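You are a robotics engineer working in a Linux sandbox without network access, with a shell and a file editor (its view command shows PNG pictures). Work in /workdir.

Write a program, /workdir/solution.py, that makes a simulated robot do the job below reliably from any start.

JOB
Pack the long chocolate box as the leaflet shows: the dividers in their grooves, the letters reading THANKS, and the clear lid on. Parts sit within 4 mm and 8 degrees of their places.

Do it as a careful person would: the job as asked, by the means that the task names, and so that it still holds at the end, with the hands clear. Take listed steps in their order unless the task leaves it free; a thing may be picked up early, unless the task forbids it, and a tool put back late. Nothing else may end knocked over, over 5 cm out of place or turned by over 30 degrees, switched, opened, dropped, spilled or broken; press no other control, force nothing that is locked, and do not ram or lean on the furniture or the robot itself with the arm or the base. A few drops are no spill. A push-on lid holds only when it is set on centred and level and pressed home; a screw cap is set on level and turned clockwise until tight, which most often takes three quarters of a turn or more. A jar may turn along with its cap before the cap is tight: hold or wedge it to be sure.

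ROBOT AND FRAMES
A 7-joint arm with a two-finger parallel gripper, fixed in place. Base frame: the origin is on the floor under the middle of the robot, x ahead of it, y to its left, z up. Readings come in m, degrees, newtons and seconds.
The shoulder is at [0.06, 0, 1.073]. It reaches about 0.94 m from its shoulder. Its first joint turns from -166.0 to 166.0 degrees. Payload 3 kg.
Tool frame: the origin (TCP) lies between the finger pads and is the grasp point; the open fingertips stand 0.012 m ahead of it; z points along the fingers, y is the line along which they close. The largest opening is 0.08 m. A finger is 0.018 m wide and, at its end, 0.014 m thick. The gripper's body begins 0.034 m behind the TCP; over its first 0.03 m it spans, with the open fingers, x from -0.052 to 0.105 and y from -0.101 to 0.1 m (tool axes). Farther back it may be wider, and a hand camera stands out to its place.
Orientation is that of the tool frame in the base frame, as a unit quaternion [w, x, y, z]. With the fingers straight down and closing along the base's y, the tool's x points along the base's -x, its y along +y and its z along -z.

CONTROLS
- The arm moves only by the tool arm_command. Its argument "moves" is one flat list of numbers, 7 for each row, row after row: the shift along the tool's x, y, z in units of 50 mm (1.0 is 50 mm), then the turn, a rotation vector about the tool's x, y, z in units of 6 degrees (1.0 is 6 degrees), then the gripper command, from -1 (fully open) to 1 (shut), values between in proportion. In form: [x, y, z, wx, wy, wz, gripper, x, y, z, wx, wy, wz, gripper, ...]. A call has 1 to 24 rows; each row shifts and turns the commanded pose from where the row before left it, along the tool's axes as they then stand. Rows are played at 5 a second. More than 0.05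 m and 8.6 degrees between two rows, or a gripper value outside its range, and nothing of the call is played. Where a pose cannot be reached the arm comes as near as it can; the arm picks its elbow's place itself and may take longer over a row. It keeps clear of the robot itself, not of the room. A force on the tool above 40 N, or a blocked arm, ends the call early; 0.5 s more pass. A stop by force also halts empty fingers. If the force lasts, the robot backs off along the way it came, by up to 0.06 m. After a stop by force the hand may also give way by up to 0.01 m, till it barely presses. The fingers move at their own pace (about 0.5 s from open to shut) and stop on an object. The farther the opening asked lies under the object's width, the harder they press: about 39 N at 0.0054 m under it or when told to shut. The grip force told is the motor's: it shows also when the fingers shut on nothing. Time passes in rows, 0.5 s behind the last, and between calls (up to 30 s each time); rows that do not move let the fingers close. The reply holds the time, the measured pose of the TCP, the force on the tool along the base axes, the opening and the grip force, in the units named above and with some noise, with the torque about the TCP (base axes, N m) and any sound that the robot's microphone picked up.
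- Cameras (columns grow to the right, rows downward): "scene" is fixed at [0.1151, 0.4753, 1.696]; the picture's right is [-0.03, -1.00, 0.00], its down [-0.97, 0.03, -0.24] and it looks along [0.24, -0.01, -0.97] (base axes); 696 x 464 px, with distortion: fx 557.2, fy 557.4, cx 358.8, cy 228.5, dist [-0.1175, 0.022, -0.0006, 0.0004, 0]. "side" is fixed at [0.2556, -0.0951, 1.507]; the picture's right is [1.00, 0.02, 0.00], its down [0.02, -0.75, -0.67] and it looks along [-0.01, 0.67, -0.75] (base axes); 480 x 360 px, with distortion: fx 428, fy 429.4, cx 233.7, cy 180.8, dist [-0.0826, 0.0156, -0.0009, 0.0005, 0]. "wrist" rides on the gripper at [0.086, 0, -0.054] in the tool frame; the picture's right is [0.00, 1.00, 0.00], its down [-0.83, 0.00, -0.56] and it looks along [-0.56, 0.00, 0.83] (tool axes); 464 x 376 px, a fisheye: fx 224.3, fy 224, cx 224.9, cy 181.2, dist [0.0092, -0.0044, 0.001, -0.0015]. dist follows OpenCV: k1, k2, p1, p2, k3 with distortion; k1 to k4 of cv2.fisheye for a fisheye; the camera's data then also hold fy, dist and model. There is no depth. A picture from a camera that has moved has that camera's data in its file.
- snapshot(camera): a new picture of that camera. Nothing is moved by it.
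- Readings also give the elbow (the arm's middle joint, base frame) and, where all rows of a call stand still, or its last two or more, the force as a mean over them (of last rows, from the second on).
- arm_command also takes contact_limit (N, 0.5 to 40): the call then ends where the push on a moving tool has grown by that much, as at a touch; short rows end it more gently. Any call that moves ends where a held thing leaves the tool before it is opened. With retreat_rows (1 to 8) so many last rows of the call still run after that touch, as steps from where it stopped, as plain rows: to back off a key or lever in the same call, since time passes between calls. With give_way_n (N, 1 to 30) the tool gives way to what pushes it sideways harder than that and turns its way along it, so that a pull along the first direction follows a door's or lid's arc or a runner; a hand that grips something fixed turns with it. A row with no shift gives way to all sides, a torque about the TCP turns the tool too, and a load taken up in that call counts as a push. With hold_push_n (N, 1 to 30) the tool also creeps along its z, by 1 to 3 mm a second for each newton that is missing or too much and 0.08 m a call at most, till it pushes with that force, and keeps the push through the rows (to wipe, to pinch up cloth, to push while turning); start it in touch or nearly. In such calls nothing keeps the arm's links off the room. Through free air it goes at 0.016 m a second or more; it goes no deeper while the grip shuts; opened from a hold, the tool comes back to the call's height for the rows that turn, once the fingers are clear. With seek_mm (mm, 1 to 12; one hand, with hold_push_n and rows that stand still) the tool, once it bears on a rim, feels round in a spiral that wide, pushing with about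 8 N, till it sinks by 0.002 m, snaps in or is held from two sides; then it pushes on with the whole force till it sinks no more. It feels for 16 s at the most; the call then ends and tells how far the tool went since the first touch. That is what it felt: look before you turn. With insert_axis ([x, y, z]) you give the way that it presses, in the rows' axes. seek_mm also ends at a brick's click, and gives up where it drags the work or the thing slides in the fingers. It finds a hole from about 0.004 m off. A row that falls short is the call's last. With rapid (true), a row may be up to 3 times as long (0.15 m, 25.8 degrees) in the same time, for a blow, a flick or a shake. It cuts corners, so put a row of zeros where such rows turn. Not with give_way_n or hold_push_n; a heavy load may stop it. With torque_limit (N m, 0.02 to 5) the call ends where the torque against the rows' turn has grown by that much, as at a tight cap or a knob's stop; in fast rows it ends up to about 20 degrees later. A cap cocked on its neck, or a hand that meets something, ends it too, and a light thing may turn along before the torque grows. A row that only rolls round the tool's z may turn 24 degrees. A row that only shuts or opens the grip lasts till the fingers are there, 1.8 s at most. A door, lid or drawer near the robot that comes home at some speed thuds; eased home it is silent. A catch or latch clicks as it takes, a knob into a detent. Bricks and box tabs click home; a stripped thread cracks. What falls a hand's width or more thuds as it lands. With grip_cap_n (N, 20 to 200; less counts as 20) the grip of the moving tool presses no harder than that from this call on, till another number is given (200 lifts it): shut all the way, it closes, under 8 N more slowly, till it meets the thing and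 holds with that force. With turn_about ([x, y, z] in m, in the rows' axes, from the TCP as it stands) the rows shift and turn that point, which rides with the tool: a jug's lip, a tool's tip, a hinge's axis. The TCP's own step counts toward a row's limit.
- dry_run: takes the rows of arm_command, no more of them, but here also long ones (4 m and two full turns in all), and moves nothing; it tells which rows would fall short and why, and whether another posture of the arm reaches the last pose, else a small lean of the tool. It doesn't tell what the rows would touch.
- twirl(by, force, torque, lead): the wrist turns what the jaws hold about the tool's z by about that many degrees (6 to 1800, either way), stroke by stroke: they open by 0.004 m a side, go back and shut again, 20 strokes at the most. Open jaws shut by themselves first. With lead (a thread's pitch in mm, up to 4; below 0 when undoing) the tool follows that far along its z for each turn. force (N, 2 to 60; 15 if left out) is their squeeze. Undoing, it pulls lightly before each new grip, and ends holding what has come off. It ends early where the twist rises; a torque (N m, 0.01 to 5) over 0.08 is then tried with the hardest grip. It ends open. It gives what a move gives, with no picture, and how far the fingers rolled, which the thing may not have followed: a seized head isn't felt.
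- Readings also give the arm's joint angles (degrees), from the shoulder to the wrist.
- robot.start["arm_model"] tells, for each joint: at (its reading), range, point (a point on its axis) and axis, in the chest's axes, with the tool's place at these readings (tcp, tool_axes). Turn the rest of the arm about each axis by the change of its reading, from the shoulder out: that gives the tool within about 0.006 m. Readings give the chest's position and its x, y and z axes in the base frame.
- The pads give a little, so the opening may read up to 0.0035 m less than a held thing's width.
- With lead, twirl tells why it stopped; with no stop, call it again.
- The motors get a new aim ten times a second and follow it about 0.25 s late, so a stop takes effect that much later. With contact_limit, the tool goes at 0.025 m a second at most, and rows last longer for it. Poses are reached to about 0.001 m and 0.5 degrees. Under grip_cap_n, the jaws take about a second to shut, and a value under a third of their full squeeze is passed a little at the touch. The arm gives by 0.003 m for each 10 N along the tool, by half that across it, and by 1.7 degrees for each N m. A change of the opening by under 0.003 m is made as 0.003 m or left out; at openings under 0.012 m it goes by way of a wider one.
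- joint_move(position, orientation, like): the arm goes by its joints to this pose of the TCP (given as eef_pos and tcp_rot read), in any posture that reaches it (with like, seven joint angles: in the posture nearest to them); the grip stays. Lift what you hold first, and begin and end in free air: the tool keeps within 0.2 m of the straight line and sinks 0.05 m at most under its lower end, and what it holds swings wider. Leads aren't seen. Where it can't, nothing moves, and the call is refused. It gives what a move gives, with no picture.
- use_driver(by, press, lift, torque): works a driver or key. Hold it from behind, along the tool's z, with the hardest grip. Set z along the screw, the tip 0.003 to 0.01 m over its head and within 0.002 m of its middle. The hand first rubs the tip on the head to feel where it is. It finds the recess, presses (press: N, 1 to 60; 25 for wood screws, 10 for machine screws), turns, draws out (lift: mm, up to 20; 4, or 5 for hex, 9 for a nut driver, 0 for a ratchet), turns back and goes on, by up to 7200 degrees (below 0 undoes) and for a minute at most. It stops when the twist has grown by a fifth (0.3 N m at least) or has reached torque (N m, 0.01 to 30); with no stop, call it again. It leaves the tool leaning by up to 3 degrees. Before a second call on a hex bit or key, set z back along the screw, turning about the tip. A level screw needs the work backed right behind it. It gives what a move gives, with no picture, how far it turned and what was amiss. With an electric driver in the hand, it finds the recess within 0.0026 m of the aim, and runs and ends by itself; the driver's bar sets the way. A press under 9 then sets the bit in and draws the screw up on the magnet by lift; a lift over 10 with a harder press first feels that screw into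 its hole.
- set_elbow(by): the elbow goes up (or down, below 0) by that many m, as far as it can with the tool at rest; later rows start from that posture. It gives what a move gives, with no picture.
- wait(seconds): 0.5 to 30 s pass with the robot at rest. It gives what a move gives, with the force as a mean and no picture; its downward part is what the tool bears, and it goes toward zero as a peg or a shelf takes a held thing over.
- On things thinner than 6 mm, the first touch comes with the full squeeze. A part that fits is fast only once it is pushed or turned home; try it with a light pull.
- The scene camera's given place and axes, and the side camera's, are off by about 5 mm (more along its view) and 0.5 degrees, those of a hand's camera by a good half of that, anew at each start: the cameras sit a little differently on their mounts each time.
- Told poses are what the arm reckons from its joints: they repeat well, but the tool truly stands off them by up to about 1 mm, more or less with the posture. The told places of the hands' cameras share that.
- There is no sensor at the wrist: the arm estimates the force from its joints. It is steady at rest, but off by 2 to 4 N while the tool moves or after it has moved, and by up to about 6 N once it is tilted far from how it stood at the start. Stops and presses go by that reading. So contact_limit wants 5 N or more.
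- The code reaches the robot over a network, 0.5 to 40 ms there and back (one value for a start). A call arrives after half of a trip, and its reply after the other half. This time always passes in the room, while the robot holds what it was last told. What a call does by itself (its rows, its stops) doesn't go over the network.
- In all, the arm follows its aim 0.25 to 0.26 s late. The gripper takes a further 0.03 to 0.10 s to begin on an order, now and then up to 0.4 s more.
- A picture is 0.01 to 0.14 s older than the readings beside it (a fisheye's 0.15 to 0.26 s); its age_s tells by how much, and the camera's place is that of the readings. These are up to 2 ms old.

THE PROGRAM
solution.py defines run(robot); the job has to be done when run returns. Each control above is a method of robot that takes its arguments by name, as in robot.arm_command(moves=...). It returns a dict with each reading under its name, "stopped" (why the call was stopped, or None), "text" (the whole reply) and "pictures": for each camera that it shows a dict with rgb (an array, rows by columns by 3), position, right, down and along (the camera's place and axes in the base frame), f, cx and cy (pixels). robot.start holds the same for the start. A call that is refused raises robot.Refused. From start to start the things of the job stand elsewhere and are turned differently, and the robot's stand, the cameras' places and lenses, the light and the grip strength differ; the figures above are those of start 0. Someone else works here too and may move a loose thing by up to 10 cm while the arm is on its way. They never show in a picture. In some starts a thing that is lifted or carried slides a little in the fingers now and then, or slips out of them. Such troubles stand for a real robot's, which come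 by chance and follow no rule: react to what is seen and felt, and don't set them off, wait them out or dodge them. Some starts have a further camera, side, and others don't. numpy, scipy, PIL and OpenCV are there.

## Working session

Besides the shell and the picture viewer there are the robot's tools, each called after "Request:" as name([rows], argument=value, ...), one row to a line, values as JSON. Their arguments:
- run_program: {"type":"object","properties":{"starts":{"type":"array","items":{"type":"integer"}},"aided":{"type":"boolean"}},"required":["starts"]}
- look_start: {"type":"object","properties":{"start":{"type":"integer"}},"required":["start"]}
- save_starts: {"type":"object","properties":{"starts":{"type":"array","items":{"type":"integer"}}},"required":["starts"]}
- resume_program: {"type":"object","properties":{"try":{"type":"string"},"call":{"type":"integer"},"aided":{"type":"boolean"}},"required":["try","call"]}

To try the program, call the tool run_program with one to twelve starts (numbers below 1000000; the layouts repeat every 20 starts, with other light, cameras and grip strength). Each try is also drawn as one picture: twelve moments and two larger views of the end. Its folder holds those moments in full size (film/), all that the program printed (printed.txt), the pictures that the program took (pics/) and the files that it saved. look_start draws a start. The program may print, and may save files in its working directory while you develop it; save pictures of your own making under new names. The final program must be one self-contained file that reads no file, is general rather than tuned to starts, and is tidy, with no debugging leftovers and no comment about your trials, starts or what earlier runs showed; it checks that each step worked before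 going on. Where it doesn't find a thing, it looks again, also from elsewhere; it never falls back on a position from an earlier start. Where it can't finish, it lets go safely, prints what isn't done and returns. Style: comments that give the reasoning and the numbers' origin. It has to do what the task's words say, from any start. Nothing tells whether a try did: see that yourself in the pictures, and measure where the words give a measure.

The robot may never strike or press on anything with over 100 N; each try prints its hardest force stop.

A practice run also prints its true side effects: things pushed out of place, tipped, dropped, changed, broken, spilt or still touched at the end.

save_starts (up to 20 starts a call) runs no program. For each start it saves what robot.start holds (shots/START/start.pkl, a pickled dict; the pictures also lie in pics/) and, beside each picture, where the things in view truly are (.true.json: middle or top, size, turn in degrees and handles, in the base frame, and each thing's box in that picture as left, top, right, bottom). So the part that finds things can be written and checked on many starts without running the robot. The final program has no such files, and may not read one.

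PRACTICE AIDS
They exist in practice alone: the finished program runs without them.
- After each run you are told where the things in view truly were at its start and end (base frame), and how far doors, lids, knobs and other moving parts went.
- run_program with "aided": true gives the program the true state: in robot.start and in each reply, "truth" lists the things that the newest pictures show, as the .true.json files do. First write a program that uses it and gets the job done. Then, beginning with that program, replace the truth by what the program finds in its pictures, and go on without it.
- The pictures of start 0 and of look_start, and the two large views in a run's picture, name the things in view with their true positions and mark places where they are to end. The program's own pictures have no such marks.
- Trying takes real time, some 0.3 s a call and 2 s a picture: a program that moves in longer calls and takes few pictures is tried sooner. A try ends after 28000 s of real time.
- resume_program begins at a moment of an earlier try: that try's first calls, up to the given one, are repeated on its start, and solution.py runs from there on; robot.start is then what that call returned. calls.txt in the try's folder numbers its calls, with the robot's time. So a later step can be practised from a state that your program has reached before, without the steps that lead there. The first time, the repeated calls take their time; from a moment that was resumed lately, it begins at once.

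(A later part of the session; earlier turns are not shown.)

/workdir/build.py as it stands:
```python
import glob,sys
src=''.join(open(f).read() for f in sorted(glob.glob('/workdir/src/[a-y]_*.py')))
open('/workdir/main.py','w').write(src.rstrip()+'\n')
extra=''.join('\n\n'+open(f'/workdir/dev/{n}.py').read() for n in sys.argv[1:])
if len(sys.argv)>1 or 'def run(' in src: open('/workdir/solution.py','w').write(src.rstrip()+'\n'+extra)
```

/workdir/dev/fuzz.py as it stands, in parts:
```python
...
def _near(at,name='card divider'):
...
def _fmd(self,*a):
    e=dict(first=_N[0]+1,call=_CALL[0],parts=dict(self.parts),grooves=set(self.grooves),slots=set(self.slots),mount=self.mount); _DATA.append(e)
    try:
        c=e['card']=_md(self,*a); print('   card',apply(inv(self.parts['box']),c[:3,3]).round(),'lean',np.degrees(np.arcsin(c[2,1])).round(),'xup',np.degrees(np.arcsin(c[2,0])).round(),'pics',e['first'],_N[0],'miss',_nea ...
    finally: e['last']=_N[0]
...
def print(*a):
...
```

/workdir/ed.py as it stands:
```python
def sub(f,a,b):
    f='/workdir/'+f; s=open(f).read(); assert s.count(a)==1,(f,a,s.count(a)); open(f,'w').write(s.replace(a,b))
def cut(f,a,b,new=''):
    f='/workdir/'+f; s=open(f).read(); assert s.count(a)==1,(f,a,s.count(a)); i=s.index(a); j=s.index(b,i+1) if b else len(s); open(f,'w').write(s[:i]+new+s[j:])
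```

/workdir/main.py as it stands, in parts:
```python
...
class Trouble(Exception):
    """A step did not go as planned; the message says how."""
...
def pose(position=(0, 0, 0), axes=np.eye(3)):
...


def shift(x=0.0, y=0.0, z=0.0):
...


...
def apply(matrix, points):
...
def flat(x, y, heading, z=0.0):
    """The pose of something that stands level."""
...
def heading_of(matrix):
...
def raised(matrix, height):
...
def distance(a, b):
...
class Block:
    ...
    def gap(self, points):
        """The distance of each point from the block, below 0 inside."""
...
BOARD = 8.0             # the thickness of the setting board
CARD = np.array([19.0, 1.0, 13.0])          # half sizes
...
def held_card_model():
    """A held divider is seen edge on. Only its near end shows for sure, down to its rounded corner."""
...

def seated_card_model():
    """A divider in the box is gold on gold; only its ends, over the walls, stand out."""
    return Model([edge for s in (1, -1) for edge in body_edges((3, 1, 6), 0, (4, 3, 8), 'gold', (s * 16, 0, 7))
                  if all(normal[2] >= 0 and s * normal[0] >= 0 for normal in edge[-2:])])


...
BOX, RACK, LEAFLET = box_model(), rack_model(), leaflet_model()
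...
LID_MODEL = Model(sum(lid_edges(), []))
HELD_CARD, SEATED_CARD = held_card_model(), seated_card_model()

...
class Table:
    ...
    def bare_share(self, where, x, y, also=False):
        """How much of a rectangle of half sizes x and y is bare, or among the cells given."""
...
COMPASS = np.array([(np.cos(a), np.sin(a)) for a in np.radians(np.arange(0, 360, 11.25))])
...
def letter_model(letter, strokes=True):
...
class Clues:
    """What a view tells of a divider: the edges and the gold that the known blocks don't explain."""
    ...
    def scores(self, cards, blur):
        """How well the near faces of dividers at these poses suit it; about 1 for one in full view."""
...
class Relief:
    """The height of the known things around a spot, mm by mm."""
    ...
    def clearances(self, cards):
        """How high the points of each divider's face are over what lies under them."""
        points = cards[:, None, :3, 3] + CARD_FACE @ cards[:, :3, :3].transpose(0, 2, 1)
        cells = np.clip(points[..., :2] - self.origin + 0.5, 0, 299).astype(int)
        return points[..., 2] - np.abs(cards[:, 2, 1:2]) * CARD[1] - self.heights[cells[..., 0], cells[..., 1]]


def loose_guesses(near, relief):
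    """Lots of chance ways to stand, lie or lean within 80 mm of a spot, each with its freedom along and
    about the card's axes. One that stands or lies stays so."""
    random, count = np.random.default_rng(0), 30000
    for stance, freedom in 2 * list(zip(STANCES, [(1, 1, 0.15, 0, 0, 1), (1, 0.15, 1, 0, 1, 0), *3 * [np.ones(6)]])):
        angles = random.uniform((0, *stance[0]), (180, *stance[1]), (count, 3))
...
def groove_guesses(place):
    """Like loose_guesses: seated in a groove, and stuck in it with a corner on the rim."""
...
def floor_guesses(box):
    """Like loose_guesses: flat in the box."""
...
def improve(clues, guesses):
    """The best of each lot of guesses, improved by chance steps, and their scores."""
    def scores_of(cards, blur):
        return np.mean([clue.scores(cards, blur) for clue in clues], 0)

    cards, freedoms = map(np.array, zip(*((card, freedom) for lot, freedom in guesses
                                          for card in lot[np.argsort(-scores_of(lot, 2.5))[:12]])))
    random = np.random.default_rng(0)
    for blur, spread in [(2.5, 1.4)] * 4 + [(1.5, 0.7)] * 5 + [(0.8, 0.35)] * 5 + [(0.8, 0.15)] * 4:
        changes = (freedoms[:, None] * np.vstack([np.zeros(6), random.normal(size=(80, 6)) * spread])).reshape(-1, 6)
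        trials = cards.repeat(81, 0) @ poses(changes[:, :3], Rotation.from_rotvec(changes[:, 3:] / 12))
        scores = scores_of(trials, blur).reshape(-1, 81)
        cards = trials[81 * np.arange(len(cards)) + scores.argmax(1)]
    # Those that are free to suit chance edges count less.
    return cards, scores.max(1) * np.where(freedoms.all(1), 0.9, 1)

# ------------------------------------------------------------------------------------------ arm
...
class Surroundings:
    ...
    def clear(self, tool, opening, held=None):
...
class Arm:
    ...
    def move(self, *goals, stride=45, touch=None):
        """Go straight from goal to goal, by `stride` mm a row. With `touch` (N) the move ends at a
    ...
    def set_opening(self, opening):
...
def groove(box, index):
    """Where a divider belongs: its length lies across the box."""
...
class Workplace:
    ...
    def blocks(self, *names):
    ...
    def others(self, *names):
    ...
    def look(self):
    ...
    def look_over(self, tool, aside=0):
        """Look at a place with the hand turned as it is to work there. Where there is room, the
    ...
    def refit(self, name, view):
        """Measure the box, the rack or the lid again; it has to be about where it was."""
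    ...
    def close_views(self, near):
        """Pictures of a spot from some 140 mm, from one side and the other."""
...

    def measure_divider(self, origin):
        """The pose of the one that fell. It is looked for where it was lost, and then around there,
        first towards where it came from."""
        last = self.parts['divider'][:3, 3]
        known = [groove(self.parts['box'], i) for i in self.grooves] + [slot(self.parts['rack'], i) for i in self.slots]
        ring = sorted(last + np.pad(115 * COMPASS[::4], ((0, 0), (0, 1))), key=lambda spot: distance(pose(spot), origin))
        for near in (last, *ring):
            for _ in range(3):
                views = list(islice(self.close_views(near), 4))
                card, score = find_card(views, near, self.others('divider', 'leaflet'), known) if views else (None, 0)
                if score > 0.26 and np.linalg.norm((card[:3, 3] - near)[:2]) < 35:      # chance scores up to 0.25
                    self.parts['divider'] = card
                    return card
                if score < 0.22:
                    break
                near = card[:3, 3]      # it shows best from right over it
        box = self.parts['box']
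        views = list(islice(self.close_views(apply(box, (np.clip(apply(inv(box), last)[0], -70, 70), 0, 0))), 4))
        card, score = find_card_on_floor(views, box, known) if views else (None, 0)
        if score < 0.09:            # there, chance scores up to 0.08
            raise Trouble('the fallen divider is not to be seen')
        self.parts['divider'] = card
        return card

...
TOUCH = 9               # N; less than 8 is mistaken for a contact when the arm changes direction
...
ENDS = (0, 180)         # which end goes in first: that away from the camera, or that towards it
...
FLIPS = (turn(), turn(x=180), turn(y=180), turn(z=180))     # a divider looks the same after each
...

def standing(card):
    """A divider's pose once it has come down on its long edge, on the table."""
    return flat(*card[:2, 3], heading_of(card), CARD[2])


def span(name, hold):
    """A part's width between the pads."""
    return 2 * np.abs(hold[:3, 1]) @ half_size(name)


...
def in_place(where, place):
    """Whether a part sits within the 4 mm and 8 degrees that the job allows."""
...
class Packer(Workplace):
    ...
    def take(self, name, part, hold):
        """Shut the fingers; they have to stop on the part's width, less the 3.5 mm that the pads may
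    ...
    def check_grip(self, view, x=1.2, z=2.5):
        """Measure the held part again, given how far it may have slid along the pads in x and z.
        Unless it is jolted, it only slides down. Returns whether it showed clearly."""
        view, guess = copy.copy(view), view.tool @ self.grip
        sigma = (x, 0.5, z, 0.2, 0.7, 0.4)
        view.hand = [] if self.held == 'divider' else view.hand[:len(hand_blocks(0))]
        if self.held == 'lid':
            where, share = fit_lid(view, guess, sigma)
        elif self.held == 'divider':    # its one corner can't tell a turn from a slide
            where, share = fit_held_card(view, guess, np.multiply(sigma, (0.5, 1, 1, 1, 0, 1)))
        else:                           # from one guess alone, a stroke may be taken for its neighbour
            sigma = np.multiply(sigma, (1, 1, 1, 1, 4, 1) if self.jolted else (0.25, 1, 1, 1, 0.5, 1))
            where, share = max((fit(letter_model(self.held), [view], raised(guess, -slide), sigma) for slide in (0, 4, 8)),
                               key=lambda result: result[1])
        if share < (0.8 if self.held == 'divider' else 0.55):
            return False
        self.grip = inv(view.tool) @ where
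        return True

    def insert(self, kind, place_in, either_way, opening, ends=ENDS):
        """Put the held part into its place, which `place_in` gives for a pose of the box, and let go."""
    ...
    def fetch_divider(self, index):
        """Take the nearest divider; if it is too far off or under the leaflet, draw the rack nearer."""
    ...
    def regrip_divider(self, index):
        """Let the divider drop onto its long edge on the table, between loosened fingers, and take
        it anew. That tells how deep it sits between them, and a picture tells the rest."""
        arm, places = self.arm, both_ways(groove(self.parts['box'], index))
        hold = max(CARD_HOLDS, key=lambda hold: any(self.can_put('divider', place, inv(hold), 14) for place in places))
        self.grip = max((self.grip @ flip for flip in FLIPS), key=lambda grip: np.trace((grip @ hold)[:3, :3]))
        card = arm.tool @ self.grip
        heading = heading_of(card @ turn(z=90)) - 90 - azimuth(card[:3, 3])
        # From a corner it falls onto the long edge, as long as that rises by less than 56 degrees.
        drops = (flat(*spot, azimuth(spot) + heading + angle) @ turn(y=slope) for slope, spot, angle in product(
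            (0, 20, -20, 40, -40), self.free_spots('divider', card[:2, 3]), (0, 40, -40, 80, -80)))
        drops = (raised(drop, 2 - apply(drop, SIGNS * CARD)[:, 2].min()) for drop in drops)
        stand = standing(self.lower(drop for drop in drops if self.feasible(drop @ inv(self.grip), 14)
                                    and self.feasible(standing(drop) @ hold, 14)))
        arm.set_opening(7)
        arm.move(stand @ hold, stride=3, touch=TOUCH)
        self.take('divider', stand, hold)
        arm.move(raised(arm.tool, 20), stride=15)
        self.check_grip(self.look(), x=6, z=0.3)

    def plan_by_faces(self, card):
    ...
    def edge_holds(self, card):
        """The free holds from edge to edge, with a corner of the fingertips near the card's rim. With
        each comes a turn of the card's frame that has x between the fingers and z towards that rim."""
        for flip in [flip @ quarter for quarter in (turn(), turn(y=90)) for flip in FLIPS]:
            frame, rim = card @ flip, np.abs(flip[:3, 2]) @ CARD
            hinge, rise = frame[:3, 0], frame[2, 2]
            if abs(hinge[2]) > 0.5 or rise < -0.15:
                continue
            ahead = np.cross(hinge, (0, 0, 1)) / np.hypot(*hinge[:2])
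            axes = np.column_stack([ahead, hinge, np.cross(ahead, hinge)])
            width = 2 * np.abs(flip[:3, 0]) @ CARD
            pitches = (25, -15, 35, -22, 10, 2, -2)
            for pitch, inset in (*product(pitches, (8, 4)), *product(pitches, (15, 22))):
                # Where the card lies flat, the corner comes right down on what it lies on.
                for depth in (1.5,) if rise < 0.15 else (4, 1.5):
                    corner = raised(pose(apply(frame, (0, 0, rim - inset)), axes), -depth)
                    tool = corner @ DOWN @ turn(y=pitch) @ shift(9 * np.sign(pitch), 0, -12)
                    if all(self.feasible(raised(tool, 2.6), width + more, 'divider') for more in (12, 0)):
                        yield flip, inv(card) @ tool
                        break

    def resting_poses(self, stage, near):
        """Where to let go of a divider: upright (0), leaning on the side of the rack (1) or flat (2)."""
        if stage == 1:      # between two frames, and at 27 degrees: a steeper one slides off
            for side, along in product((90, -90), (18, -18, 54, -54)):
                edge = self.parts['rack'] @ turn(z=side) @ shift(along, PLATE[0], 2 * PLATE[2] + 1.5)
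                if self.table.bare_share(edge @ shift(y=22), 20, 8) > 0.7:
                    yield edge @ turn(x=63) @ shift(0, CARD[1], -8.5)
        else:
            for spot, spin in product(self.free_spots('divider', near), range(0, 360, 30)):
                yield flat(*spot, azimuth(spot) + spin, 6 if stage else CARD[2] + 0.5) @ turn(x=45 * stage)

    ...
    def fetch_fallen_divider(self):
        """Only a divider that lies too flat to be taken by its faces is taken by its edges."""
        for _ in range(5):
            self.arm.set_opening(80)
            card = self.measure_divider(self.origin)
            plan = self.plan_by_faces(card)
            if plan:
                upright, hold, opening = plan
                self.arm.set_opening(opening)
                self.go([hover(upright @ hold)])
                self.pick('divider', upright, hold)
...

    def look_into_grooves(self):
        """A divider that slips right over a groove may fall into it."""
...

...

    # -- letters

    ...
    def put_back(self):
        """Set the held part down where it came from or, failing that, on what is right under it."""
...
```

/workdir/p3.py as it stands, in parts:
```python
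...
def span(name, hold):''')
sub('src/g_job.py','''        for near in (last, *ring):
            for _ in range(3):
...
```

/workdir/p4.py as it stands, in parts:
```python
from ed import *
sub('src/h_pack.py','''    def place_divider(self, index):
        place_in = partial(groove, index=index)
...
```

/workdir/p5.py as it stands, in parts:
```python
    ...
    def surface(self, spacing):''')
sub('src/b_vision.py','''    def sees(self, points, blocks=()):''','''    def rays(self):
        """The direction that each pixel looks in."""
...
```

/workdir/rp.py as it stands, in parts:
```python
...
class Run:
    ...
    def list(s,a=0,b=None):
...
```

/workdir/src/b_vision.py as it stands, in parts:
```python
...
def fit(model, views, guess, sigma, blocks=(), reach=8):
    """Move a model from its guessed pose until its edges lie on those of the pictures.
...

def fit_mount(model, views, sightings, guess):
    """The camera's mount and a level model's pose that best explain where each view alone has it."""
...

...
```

```bash
cd /workdir && cat > /tmp/e.py <<'EOF'
import sys; sys.path.insert(0,'/workdir')
from ed import *
cut('src/g_job.py','    def measure_divider(self, origin):',None,'''    def clues_in(self, views):
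        """The box's base, the known dividers, the H and the leaflet's picture are golden themselves."""
        box, rack = self.blocks('box'), self.blocks('rack')
        walls, wood = box[1:len(BOX.blocks)], rack[:len(RACK.blocks)]
        golden = [block for block in box + rack if block not in walls + wood] + self.blocks('H') + self.blocks('leaflet')[:1]
        return [Clues(view, walls + wood + self.blocks(*'TANKS'), golden) for view in views]

    def divider_near(self, near):
        """The likeliest pose of a stray divider around a spot, and its score."""
        views = list(islice(self.close_views(near), 4))
        if not views:
            return pose(near), 0
        for name in ('box', 'rack'):        # fishing for it may have moved them
            if self.blocks(name)[0].gap(near) < 60:
                with suppress(Missing):
                    self.refit(name, views[0])
        clues, box = self.clues_in(views), self.parts['box']
        relief = Relief(self.others('divider', 'leaflet'), near)
        loose = [(card, score) for card, score in improve(clues, loose_guesses(near, relief)) if relief.bears(card)]
        lots = [lot for index in set(range(5)) - self.grooves for lot in groove_guesses(groove(box, index))]
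        return best_of(loose + improve(clues, [*lots, *floor_guesses(box)]))

    def measure_divider(self, origin):
        """The pose of the one that fell. It is looked for where it was lost, and then around there,
        first towards where it came from. Chance scores up to 0.19, but so may one deep in the box."""
        last, finds = self.parts['divider'][:3, 3], []
        ring = sorted(last + np.pad(115 * COMPASS[::4], ((0, 0), (0, 1))), key=lambda spot: distance(pose(spot), origin))
        for near in (last, *ring):
            card, score = self.divider_near(near)
            if score > 0.16 and np.linalg.norm((card[:3, 3] - near)[:2]) > 35:      # it shows best from right over it
                card, score = self.divider_near(card[:3, 3])
            finds.append((card, score))
            if score > 0.2:
                break
        card, score = best_of(finds)
        if score < 0.1:
            raise Trouble('the fallen divider is not to be seen')
        self.parts['divider'] = card
        return card
''')
sub('src/e_loose.py','''    # Those that are free to suit chance edges count less.
    return cards, scores.max(1) * np.where(freedoms.all(1), 0.9, 1)
''','''    # The freer a guess is, the better it can suit chance edges.
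    return list(zip(cards, scores.max(1) - 0.02 * freedoms.sum(1)))
''')
sub('src/e_loose.py','"""The best of each lot of guesses, improved by chance steps, and their scores."""','"""The best of each lot of guesses, improved by chance steps, each with its score."""')
sub('src/e_loose.py','''self.heights[cells[..., 0], cells[..., 1]]

''','''self.heights[cells[..., 0], cells[..., 1]]

    def bears(self, card):
        """Whether a divider neither sticks in something nor floats; the board's place isn't known."""
        heights = self.clearances(card[None])
        return np.mean(heights < -2.5) < 0.1 and heights.min() < BOARD + 2.5

''')
sub('src/b_vision.py','''def fit_mount(''','''def best_of(results):
    """Of some pairs of a pose and its score, the best."""
    return max(results, key=lambda result: result[1])


def fit_mount(''')
sub('src/h_pack.py','''            where, share = max((fit(letter_model(self.held), [view], raised(guess, -slide), sigma) for slide in (0, 4, 8)),
                               key=lambda result: result[1])
''','''            where, share = best_of(fit(letter_model(self.held), [view], raised(guess, -slide), sigma)
                                   for slide in (0, 4, 8))
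''')
cut('src/c_parts.py','def seated_card_model():','LEAN = ')
sub('src/c_parts.py','HELD_CARD, SEATED_CARD = held_card_model(), seated_card_model()','HELD_CARD = held_card_model()')
cut('src/h_pack.py','def standing(card):','def span(','''def standing(card):
    """A divider's pose once it has tipped from its lower corner onto its long edge, on the table."""
    corner = np.array([-np.sign(card[2, 0]), 0, -1]) * CARD
    return flat(*apply(card, corner)[:2], heading_of(card)) @ shift(*-corner)


''')
sub('src/h_pack.py','''        arm.set_opening(7)
        arm.move(stand @ hold, stride=3, touch=TOUCH)
        self.take('divider', stand, hold)
        arm.move(raised(arm.tool, 20), stride=15)
        self.check_grip(self.look(), x=6, z=0.3)
''','''        tumbled = abs(self.origin[2, 2]) < 0.9
        arm.set_opening(7)
        arm.move(stand @ hold, stride=3, touch=TOUCH)
        self.take('divider', stand, hold)
        arm.move(raised(arm.tool, 20), stride=15)
        if not self.check_grip(self.look(), x=6, z=0.3) and tumbled:
            self.put_back()
            raise Trouble('the divider did not show between the fingers')
''')
sub('src/h_pack.py','''                for depth in (1.5,) if rise < 0.15 else (4, 1.5):''','''                for depth in (2.2,) if rise < 0.15 else (4, 1.5):''')
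sub('src/h_pack.py','''raised(tool, 2.6), width''','''raised(tool, 2.6 + 0.7 * (rise < 0.15)), width''')
sub('src/h_pack.py','''                if self.table.bare_share(edge @ shift(y=22), 20, 8) > 0.7:''','''                if np.linalg.norm(edge[:2, 3] - near) > 20 and self.table.bare_share(edge @ shift(y=22), 20, 8) > 0.7:''')
sub('src/h_pack.py','''        """Only a divider that lies too flat to be taken by its faces is taken by its edges."""
        for _ in range(5):
            self.arm.set_opening(80)
            card = self.measure_divider(self.origin)
''','''        """Unless it has fallen home. Only one that lies too flat to be taken by its faces is taken by its edges."""
        for _ in range(5):
            self.arm.set_opening(80)
            card = self.measure_divider(self.origin)
            if self.tick_off(card):
                return
''')
cut('src/h_pack.py','    def look_into_grooves(self):','    # -- letters','''    def tick_off(self, card):
        """If a measured divider sits in a groove, note that; returns whether it does."""
        for index, flip in product(range(5), FLIPS):
            if in_place(card @ flip, groove(self.parts['box'], index)):
                self.grooves.add(index)
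                del self.parts['divider']
                return True
        return False

    def place_divider(self, index):
        if 'divider' in self.parts:
            self.fetch_fallen_divider()
        if index in self.grooves:
            return
        if not self.held:
            self.fetch_divider(index)
        if self.jolted:
            self.regrip_divider(index)
        # With the ends taking turns, one nudge makes up for the other.
        self.insert('divider', partial(groove, index=index), True, 14, ENDS[::-1] if index % 2 else ENDS)
        # It counts as a stray one till it has been seen in its groove, from both sides.
        tool, self.parts['divider'] = raised(self.arm.tool, -20), groove(self.parts['box'], index)
        views = [self.look_over(tool, aside) for aside in (45, -45)]
        place = groove(self.refit('box', views[-1]), index)
        card, score = best_of(improve(self.clues_in(views), groove_guesses(place)))
        if score < 0.16 or not self.tick_off(card):
            raise Trouble('the divider did not show in its groove')

''')
EOF
python /tmp/e.py && python build.py && grep -n "shows\|needs_redoing\|take_out" main.py
```

```text
284:        that shows only as part of the outline adds the normals of its two faces."""
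337:    shows = np.where(model.faces.any((1, 2)), facing.prod(1) < 0, view.sees(beside, blocks))
338:    index = np.flatnonzero(shows & view.sees(points, blocks) & (np.abs(rise) > 0.1))
483:    """A held divider is seen edge on. Only its near end shows for sure, down to its rounded corner."""
700:    """The table top as far as it shows: the convex outline of its bare patches."""
1493:            if score > 0.16 and np.linalg.norm((card[:3, 3] - near)[:2]) > 35:      # it shows best from right over it
1733:    def shows(self, model, place_in, least):
1734:        """Whether the part that was just let go shows in its place, from one side or the other."""
1744:    def needs_redoing(self, label, shown):
1750:    def take_out(self, name, place):
2053:        if self.needs_redoing(f'the letter {letter}', self.shows(Model(stroke_edges(letter)), place_in, 0.7)):
2055:            self.take_out(letter, place_in(self.parts['box']))
2078:        if self.needs_redoing('the lid', self.closed()):
2080:            self.take_out('lid', lid_seat(self.parts['box']))
2083:        """Whether the lid shows in its place, with the word under it. The box's walls can't be
```

```bash
cd /workdir && python - <<'EOF'
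from ed import *
sub('src/h_pack.py','for index, flip in product(range(5), FLIPS):','for index, flip in product(set(range(5)) - self.grooves, FLIPS):')
open('dev/fuzz.py','a').write('''_bo=best_of
_SC=[]
def best_of(r):
    r=_bo(r); n=_tb.extract_stack()[-2].name
    if n=='divider_near': _SC.append(round(float(r[1]),2))
    if n=='place_divider': print('   seat',round(float(r[1]),2),_near(r[0][:3,3]))
    return r
for _n in ('plan_by_faces','plan_by_edges'):
    def _w(n):
        f=getattr(Packer,n)
        def g(self,card,*a):
            r=f(self,card,*a)
            if r is not None and _tb.extract_stack()[-2].name!='plan_by_edges': print('     ',n[8:],*a,'call',_CALL[0])
            return r
        setattr(Packer,n,g)
    _w(_n)
''')
sub('dev/fuzz.py',"_near(c[:3,3])); return c","_near(c[:3,3]),_SC); _SC.clear(); return c")
EOF
cat > notes.sh <<'EOF'
#!/bin/bash
for d in /workdir/runs/$1_*; do echo "== $(basename $d)"; cat $d/notes.txt | grep -v "slipped out" | paste -sd' ' | sed 's/  */ /g; s/done \([0-9A-Za-z]*\) \([0-9]*\)/done\1@\2\n/g; s/Trouble: the /T:/g; s/DROP [a-zA-Z]* \[[^]]*\] call/DROP/g; s/\. / /g; s/\.\]/]/g; s/\.0 / /g'; done
EOF
chmod +x notes.sh; python build.py log fuzz fbox
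```

```text
(no output)
```

Request:
run_program(starts=[0,3,4,6,7,8,13,21], aided=true)

```text
start 0: the program ran to its end; ended at 385 s after 299 calls; force stops 0; side effects: none; picture: runs/036_start0/film.png
truly, at the start (base frame, m): long chocolate box middle [0.326, 0.519, 0.729], turned -64.0 degrees; card divider middle [0.198, 0.667, 0.743], turned -55.0 degrees; card divider middle [0.228, 0.687, 0.743], turned -55.0 degrees; card divider middle [0.257, 0.708, 0.743], turned -55.0 degrees; card divider middle [0.287, 0.728, 0.743], turned -55.0 degrees; card divider middle [0.316, 0.749, 0.743], turned -55.0 degrees; pink letter chocolate middle [0.316, 0.373, 0.732], turned 110.0 degrees; yellow letter chocolate middle [0.376, 0.279, 0.732], turned 66.0 degrees; green letter chocolate middle [0.336, 0.316, 0.732], turned 141.0 degrees; blue letter chocolate middle [0.167, 0.514, 0.732], turned 32.0 degrees; orange letter chocolate middle [0.463, 0.32, 0.74], turned 57.0 degrees; purple letter chocolate middle [0.57, 0.499, 0.732], turned -90.0 degrees; clear chocolate box lid middle [0.433, 0.598, 0.736], turned -39.0 degrees
truly, at the end (base frame, m): long chocolate box middle [0.323, 0.519, 0.729], turned -68.0 degrees; card divider middle [0.296, 0.584, 0.737], turned 22.0 degrees; card divider middle [0.309, 0.551, 0.737], turned -157.0 degrees; card divider middle [0.323, 0.519, 0.737], turned -157.0 degrees; card divider middle [0.336, 0.486, 0.737], turned -157.0 degrees; card divider middle [0.35, 0.453, 0.737], turned -157.0 degrees; pink letter chocolate middle [0.316, 0.373, 0.732], turned 110.0 degrees; yellow letter chocolate middle [0.376, 0.279, 0.732], turned 66.0 degrees; green letter chocolate middle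 [0.336, 0.316, 0.732], turned 141.0 degrees; blue letter chocolate middle [0.167, 0.514, 0.732], turned 32.0 degrees; orange letter chocolate middle [0.463, 0.32, 0.74], turned 57.0 degrees; purple letter chocolate middle [0.57, 0.499, 0.732], turned -90.0 degrees; clear chocolate box lid middle [0.433, 0.598, 0.736], turned -39.0 degrees; setting board middle [0.502, 0.368, 0.724], turned -45.0 degrees; divider rack middle [0.233, 0.69, 0.729], turned -56.0 degrees; chocolate leaflet middle [0.528, 0.737, 0.853], turned -46.0 degrees

start 3: the program ran to its end; ended at 213 s after 188 calls; force stops 0; side effects: none; picture: runs/036_start3/film.png
truly, at the start (base frame, m): long chocolate box middle [0.333, 0.165, 0.729], turned -87.0 degrees; card divider middle [0.279, 0.33, 0.743], turned -86.0 degrees; card divider middle [0.315, 0.332, 0.743], turned -86.0 degrees; card divider middle [0.351, 0.335, 0.743], turned -86.0 degrees; card divider middle [0.387, 0.337, 0.743], turned -86.0 degrees; card divider middle [0.423, 0.339, 0.743], turned -86.0 degrees; pink letter chocolate middle [0.396, -0.18, 0.736], turned 174.0 degrees; yellow letter chocolate middle [0.36, -0.017, 0.736], turned -90.0 degrees; green letter chocolate middle [0.424, 0.069, 0.732], turned -21.0 degrees; blue letter chocolate middle [0.456, 0.006, 0.732], turned -167.0 degrees; orange letter chocolate middle [0.291, -0.025, 0.732], turned -74.0 degrees; purple letter chocolate middle [0.262, 0.029, 0.732], turned 77.0 degrees; clear chocolate box lid middle [0.55, 0.151, 0.736], turned -87.0 degrees; chocolate leaflet middle [0.699, 0.12, 0.853], turned -90.0 degrees; setting board middle [0.43, -0.102, 0.724], turned -93.0 degrees; divider rack middle [0.351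, 0.335, 0.729], turned -86.0 degrees
truly, at the end (base frame, m): long chocolate box middle [0.333, 0.165, 0.729], turned -87.0 degrees; card divider middle [0.329, 0.236, 0.737], turned -177.0 degrees; card divider middle [0.332, 0.2, 0.737], turned -177.0 degrees; card divider middle [0.334, 0.165, 0.737], turned -177.0 degrees; card divider middle [0.335, 0.129, 0.737], turned -177.0 degrees; card divider middle [0.336, 0.094, 0.737], turned -177.0 degrees; pink letter chocolate middle [0.396, -0.18, 0.736], turned 174.0 degrees; yellow letter chocolate middle [0.36, -0.017, 0.736], turned -90.0 degrees; green letter chocolate middle [0.424, 0.069, 0.732], turned -21.0 degrees; blue letter chocolate middle [0.456, 0.006, 0.732], turned -167.0 degrees; orange letter chocolate middle [0.291, -0.025, 0.732], turned -74.0 degrees; purple letter chocolate middle [0.262, 0.029, 0.732], turned 77.0 degrees; clear chocolate box lid middle [0.55, 0.151, 0.736], turned -87.0 degrees; divider rack middle [0.35, 0.334, 0.729], turned -87.0 degrees; setting board middle [0.43, -0.102, 0.724], turned -93.0 degrees; chocolate leaflet middle [0.699, 0.12, 0.853], turned -90.0 degrees
truly, parts that move: top small-parts cabinet drawer slides from 0 (shut) to 315 (open) mm: 0 at the start, 0 to 0 on the way, 0 at the end

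start 4: the program ran to its end; ended at 396 s after 337 calls; force stops 0; side effects: none; picture: runs/036_start4/film.png
truly, at the start (base frame, m): long chocolate box middle [0.419, 0.15, 0.729], turned -42.0 degrees; card divider middle [0.391, 0.324, 0.743], turned -92.0 degrees; card divider middle [0.427, 0.323, 0.743], turned -92.0 degrees; card divider middle [0.463, 0.322, 0.743], turned -92.0 degrees; card divider middle [0.499, 0.32, 0.743], turned -92.0 degrees; card divider middle [0.535, 0.319, 0.743], turned -92.0 degrees; pink letter chocolate middle [0.522, -0.034, 0.732], turned -86.0 degrees; yellow letter chocolate middle [0.396, -0.227, 0.737], turned 162.0 degrees; green letter chocolate middle [0.33, -0.177, 0.732], turned -90.0 degrees; blue letter chocolate middle [0.595, -0.068, 0.732], turned 64.0 degrees; orange letter chocolate middle [0.409, 0.013, 0.732], turned 148.0 degrees; purple letter chocolate middle [0.446, -0.111, 0.74], turned -152.0 degrees; clear chocolate box lid middle [0.589, 0.09, 0.736], turned -90.0 degrees; divider rack middle [0.463, 0.322, 0.729], turned -92.0 degrees
truly, at the end (base frame, m): long chocolate box middle [0.422, 0.15, 0.729], turned -38.0 degrees; card divider middle [0.366, 0.195, 0.737], turned -128.0 degrees; card divider middle [0.394, 0.172, 0.737], turned -128.0 degrees; card divider middle [0.422, 0.15, 0.737], turned -129.0 degrees; card divider middle [0.45, 0.128, 0.737], turned -128.0 degrees; card divider middle [0.478, 0.107, 0.737], turned -129.0 degrees; pink letter chocolate middle [0.522, -0.034, 0.732], turned -86.0 degrees; yellow letter chocolate middle [0.396, -0.227, 0.737], turned 162.0 degrees; green letter chocolate middle [0.33, -0.177, 0.732], turned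 -90.0 degrees; blue letter chocolate middle [0.595, -0.068, 0.732], turned 64.0 degrees; orange letter chocolate middle [0.409, 0.013, 0.732], turned 148.0 degrees; purple letter chocolate middle [0.446, -0.111, 0.74], turned -152.0 degrees; clear chocolate box lid middle [0.589, 0.09, 0.736], turned -90.0 degrees; divider rack middle [0.464, 0.321, 0.729], turned -92.0 degrees; chocolate leaflet middle [0.745, 0.056, 0.853], turned -92.0 degrees; setting board middle [0.465, -0.145, 0.724], turned -90.0 degrees
truly, parts that move: top small-parts cabinet drawer slides from 0 (shut) to 315 (open) mm: 0 at the start, 0 to 0 on the way, 0 at the end

start 6: the program ran to its end; ended at 535 s after 366 calls; force stops 0; side effects: none; picture: runs/036_start6/film.png
truly, at the start (base frame, m): long chocolate box middle [0.535, 0.12, 0.729], turned -90.0 degrees; card divider middle [0.437, 0.369, 0.743], turned -82.0 degrees; card divider middle [0.473, 0.375, 0.743], turned -82.0 degrees; card divider middle [0.509, 0.38, 0.743], turned -82.0 degrees; card divider middle [0.544, 0.385, 0.743], turned -82.0 degrees; card divider middle [0.58, 0.391, 0.743], turned -82.0 degrees; pink letter chocolate middle [0.368, -0.005, 0.732], turned -161.0 degrees; yellow letter chocolate middle [0.4, 0.124, 0.732], turned 81.0 degrees; green letter chocolate middle [0.664, -0.18, 0.736], turned -97.0 degrees; blue letter chocolate middle [0.389, 0.252, 0.732], turned -28.0 degrees; orange letter chocolate middle [0.508, -0.177, 0.735], turned 179.0 degrees; purple letter chocolate middle [0.456, 0.064, 0.732], turned -81.0 degrees; clear chocolate box lid middle [0.633, 0.149, 0.736], turned -76.0 degrees; divider rack middle [0.509, 0.38, 0.729], turned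 -82.0 degrees; peach wrapping sheet middle [0.1, 0.595, 0.62], its own corners [[-0.025, 0.72, 0.62], [-0.025, 0.47, 0.62], [0.225, 0.47, 0.62], [0.225, 0.72, 0.62]], 100% lying open
truly, at the end (base frame, m): long chocolate box middle [0.534, 0.12, 0.729], turned -90.0 degrees; card divider middle [0.534, 0.191, 0.737], turned 180.0 degrees; card divider middle [0.534, 0.155, 0.737], turned -179.0 degrees; card divider middle [0.498, 0.287, 0.721], turned -113.0 degrees; card divider middle [0.544, 0.385, 0.743], turned -81.0 degrees; card divider middle [0.579, 0.391, 0.743], turned -81.0 degrees; pink letter chocolate middle [0.368, -0.005, 0.732], turned -161.0 degrees; yellow letter chocolate middle [0.4, 0.124, 0.732], turned 81.0 degrees; green letter chocolate middle [0.664, -0.18, 0.736], turned -97.0 degrees; blue letter chocolate middle [0.389, 0.252, 0.732], turned -28.0 degrees; orange letter chocolate middle [0.508, -0.177, 0.735], turned 179.0 degrees; purple letter chocolate middle [0.456, 0.064, 0.732], turned -81.0 degrees; clear chocolate box lid middle [0.633, 0.149, 0.736], turned -76.0 degrees; divider rack middle [0.508, 0.38, 0.729], turned -81.0 degrees; chocolate leaflet middle [0.799, 0.12, 0.853], turned -90.0 degrees; setting board middle [0.576, -0.088, 0.724], turned -97.0 degrees
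truly, parts that move: top small-parts cabinet drawer slides from 0 (shut) to 315 (open) mm: 0 at the start, 0 to 0 on the way, 0 at the end
GAVE UP 2

start 7: the program ran to its end; ended at 332 s after 283 calls; force stops 0; side effects: none; picture: runs/036_start7/film.png
truly, at the start (base frame, m): long chocolate box middle [0.354, 0.545, 0.729], turned -58.0 degrees; card divider middle [0.182, 0.682, 0.743], turned -58.0 degrees; card divider middle [0.213, 0.701, 0.743], turned -58.0 degrees; card divider middle [0.243, 0.72, 0.743], turned -58.0 degrees; card divider middle [0.274, 0.739, 0.743], turned -58.0 degrees; card divider middle [0.304, 0.759, 0.743], turned -58.0 degrees; pink letter chocolate middle [0.225, 0.43, 0.732], turned -144.0 degrees; yellow letter chocolate middle [0.535, 0.49, 0.732], turned 102.0 degrees; green letter chocolate middle [0.338, 0.428, 0.732], turned -175.0 degrees; blue letter chocolate middle [0.528, 0.334, 0.74], turned -166.0 degrees; orange letter chocolate middle [0.219, 0.518, 0.732], turned 149.0 degrees; purple letter chocolate middle [0.301, 0.385, 0.732], turned 110.0 degrees; clear chocolate box lid middle [0.434, 0.622, 0.736], turned -44.0 degrees; setting board middle [0.469, 0.323, 0.724], turned -40.0 degrees; divider rack middle [0.243, 0.72, 0.729], turned -58.0 degrees
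truly, at the end (base frame, m): long chocolate box middle [0.352, 0.543, 0.729], turned -57.0 degrees; card divider middle [0.313, 0.604, 0.737], turned -148.0 degrees; card divider middle [0.333, 0.574, 0.737], turned -147.0 degrees; card divider middle [0.351, 0.543, 0.737], turned -148.0 degrees; card divider middle [0.371, 0.513, 0.737], turned -148.0 degrees; card divider middle [0.304, 0.759, 0.743], turned -57.0 degrees; pink letter chocolate middle [0.225, 0.43, 0.732], turned -144.0 degrees; yellow letter chocolate middle [0.535, 0.49, 0.732], turned 102.0 degrees; green letter chocolate middle [0.338, 0.428, 0.732], turned -175.0 degrees; blue letter chocolate middle [0.528, 0.334, 0.74], turned -166.0 degrees; orange letter chocolate middle [0.219, 0.518, 0.732], turned 149.0 degrees; purple letter chocolate middle [0.301, 0.385, 0.732], turned 110.0 degrees; clear chocolate box lid middle [0.434, 0.622, 0.736], turned -44.0 degrees; setting board middle [0.469, 0.323, 0.724], turned -40.0 degrees
GAVE UP 4

start 8: the program ran to its end; ended at 594 s after 441 calls; force stops 0; side effects: none; picture: runs/036_start8/film.png
truly, at the start (base frame, m): long chocolate box middle [0.735, 0.12, 0.729], turned -90.0 degrees; card divider middle [0.686, 0.36, 0.743], turned -100.0 degrees; card divider middle [0.722, 0.354, 0.743], turned -100.0 degrees; card divider middle [0.757, 0.347, 0.743], turned -100.0 degrees; card divider middle [0.793, 0.341, 0.743], turned -100.0 degrees; card divider middle [0.828, 0.335, 0.743], turned -100.0 degrees; pink letter chocolate middle [0.594, 0.125, 0.732], turned -167.0 degrees; yellow letter chocolate middle [0.658, 0.018, 0.732], turned -141.0 degrees; green letter chocolate middle [0.656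, 0.158, 0.732], turned 71.0 degrees; blue letter chocolate middle [0.63, -0.107, 0.736], turned 114.0 degrees; orange letter chocolate middle [0.55, -0.025, 0.732], turned 123.0 degrees; purple letter chocolate middle [0.627, 0.216, 0.732], turned 113.0 degrees; clear chocolate box lid middle [0.812, 0.152, 0.736], turned -88.0 degrees
truly, at the end (base frame, m): long chocolate box middle [0.724, 0.121, 0.729], turned -90.0 degrees; card divider middle [0.724, 0.192, 0.737], turned 179.0 degrees; card divider middle [0.724, 0.156, 0.737], turned -180.0 degrees; card divider middle [0.724, 0.121, 0.737], turned -179.0 degrees; card divider middle [0.724, 0.085, 0.737], turned -179.0 degrees; card divider middle [0.719, 0.058, 0.739], turned 162.0 degrees; pink letter chocolate middle [0.594, 0.125, 0.732], turned -167.0 degrees; yellow letter chocolate middle [0.658, 0.018, 0.732], turned -141.0 degrees; green letter chocolate middle [0.656, 0.158, 0.732], turned 71.0 degrees; blue letter chocolate middle [0.63, -0.107, 0.736], turned 114.0 degrees; orange letter chocolate middle [0.55, -0.025, 0.732], turned 123.0 degrees; purple letter chocolate middle [0.627, 0.216, 0.732], turned 113.0 degrees; clear chocolate box lid middle [0.812, 0.152, 0.736], turned -88.0 degrees; setting board middle [0.749, -0.097, 0.724], turned -87.0 degrees; chocolate leaflet middle [0.986, 0.181, 0.853], turned -91.0 degrees; divider rack middle [0.757, 0.349, 0.729], turned -124.0 degrees
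truly, parts that move: top small-parts cabinet drawer slides from 0 (shut) to 315 (open) mm: 0 at the start, 0 to 0 on the way, 0 at the end
solution.py:2250: RuntimeWarning: invalid value encountered in arcsin
  c=e['card']=_md(self,*a); print('   card',apply(inv(self.parts['box']),c[:3,3]).round(),'lean',np.degrees(np.arcsin(c[2,1])).round(),'xup',np.degrees(np.arcsin(c[2,0])).round(),'pics',e['first'],_N[0],'miss',_near(c[:3,3]),_SC); _SC.clear(); return c
GAVE UP 4

start 13: the program ran to its end; ended at 488 s after 375 calls; force stops 0; side effects: none; picture: runs/036_start13/film.png
truly, at the start (base frame, m): long chocolate box middle [0.288, 0.37, 0.729], turned -121.0 degrees; card divider middle [0.106, 0.584, 0.743], turned -8.0 degrees; card divider middle [0.111, 0.62, 0.743], turned -8.0 degrees; card divider middle [0.116, 0.656, 0.743], turned -8.0 degrees; card divider middle [0.121, 0.691, 0.743], turned -8.0 degrees; card divider middle [0.127, 0.727, 0.743], turned -8.0 degrees; pink letter chocolate middle [0.206, 0.437, 0.732], turned 16.0 degrees; yellow letter chocolate middle [0.483, 0.401, 0.74], turned -105.0 degrees; green letter chocolate middle [0.298, 0.202, 0.732], turned 27.0 degrees; blue letter chocolate middle [0.626, 0.438, 0.732], turned -83.0 degrees; orange letter chocolate middle [0.365, 0.183, 0.732], turned 58.0 degrees; purple letter chocolate middle [0.212, 0.51, 0.732], turned 18.0 degrees; clear chocolate box lid middle [0.348, 0.552, 0.736], turned -49.0 degrees; setting board middle [0.451, 0.3, 0.724], turned -46.0 degrees; sealed wafer carton middle [0.754, 0.095, 0.791], turned -59.0 degrees; chocolate leaflet middle [0.462, 0.655, 0.853], turned -46.0 degrees
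truly, at the end (base frame, m): long chocolate box middle [0.288, 0.368, 0.729], turned -120.0 degrees; card divider middle [0.324, 0.429, 0.737], turned -30.0 degrees; card divider middle [0.306, 0.398, 0.737], turned -30.0 degrees; card divider middle [0.288, 0.368, 0.737], turned -30.0 degrees; card divider middle [0.27, 0.337, 0.737], turned -31.0 degrees; card divider middle [0.253, 0.306, 0.737], turned -30.0 degrees; pink letter chocolate middle [0.206, 0.437, 0.732], turned 16.0 degrees; yellow letter chocolate middle [0.483, 0.401, 0.74], turned -105.0 degrees; green letter chocolate middle [0.298, 0.202, 0.732], turned 27.0 degrees; blue letter chocolate middle [0.626, 0.438, 0.732], turned -83.0 degrees; orange letter chocolate middle [0.365, 0.183, 0.732], turned 58.0 degrees; purple letter chocolate middle [0.212, 0.51, 0.732], turned 18.0 degrees; clear chocolate box lid middle [0.348, 0.552, 0.736], turned -49.0 degrees; setting board middle [0.451, 0.3, 0.724], turned -46.0 degrees; divider rack middle [0.116, 0.654, 0.729], turned -9.0 degrees; chocolate leaflet middle [0.462, 0.655, 0.853], turned -46.0 degrees
truly, parts that move: top small-parts cabinet drawer slides from 0 (shut) to 315 (open) mm: 0 at the start, 0 to 0 on the way, 0 at the end

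start 21: the program ran to its end; ended at 634 s after 461 calls; force stops 0; side effects: none; picture: runs/036_start21/film.png
truly, at the start (base frame, m): long chocolate box middle [0.374, 0.546, 0.729], turned -46.0 degrees; card divider middle [0.146, 0.606, 0.743], turned -25.0 degrees; card divider middle [0.161, 0.639, 0.743], turned -25.0 degrees; card divider middle [0.177, 0.671, 0.743], turned -25.0 degrees; card divider middle [0.192, 0.704, 0.743], turned -25.0 degrees; card divider middle [0.207, 0.736, 0.743], turned -25.0 degrees; pink letter chocolate middle [0.549, 0.302, 0.737], turned 141.0 degrees; yellow letter chocolate middle [0.44, 0.615, 0.732], turned -50.0 degrees; green letter chocolate middle [0.331, 0.331, 0.732], turned -80.0 degrees; blue letter chocolate middle [0.26, 0.374, 0.732], turned 18.0 degrees; orange letter chocolate middle [0.482, 0.429, 0.74], turned 62.0 degrees; purple letter chocolate middle [0.531, 0.534, 0.732], turned -119.0 degrees; clear chocolate box lid middle [0.272, 0.478, 0.736], turned 134.0 degrees; setting board middle [0.501, 0.367, 0.724], turned -48.0 degrees; sealed wafer carton middle [0.825, 0.165, 0.791], turned -60.0 degrees
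truly, at the end (base frame, m): long chocolate box middle [0.367, 0.541, 0.729], turned -47.0 degrees; card divider middle [0.318, 0.593, 0.737], turned -137.0 degrees; card divider middle [0.343, 0.567, 0.737], turned -137.0 degrees; card divider middle [0.367, 0.541, 0.737], turned -137.0 degrees; card divider middle [0.392, 0.515, 0.737], turned -136.0 degrees; card divider middle [0.416, 0.489, 0.737], turned -137.0 degrees; pink letter chocolate middle [0.549, 0.302, 0.737], turned 141.0 degrees; yellow letter chocolate middle [0.375, 0.679, 0.732], turned -49.0 degrees; green letter chocolate middle [0.331, 0.331, 0.732], turned -80.0 degrees; blue letter chocolate middle [0.26, 0.374, 0.732], turned 18.0 degrees; orange letter chocolate middle [0.482, 0.429, 0.74], turned 62.0 degrees; purple letter chocolate middle [0.531, 0.534, 0.732], turned -119.0 degrees; clear chocolate box lid middle [0.272, 0.478, 0.736], turned 134.0 degrees; setting board middle [0.501, 0.367, 0.724], turned -48.0 degrees; chocolate leaflet middle [0.541, 0.719, 0.853], turned -46.0 degrees; divider rack middle [0.176, 0.67, 0.729], turned -25.0 degrees
truly, parts that move: top small-parts cabinet drawer slides from 0 (shut) to 315 (open) mm: 0 at the start, 0 to 0 on the way, 0 at the end
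```

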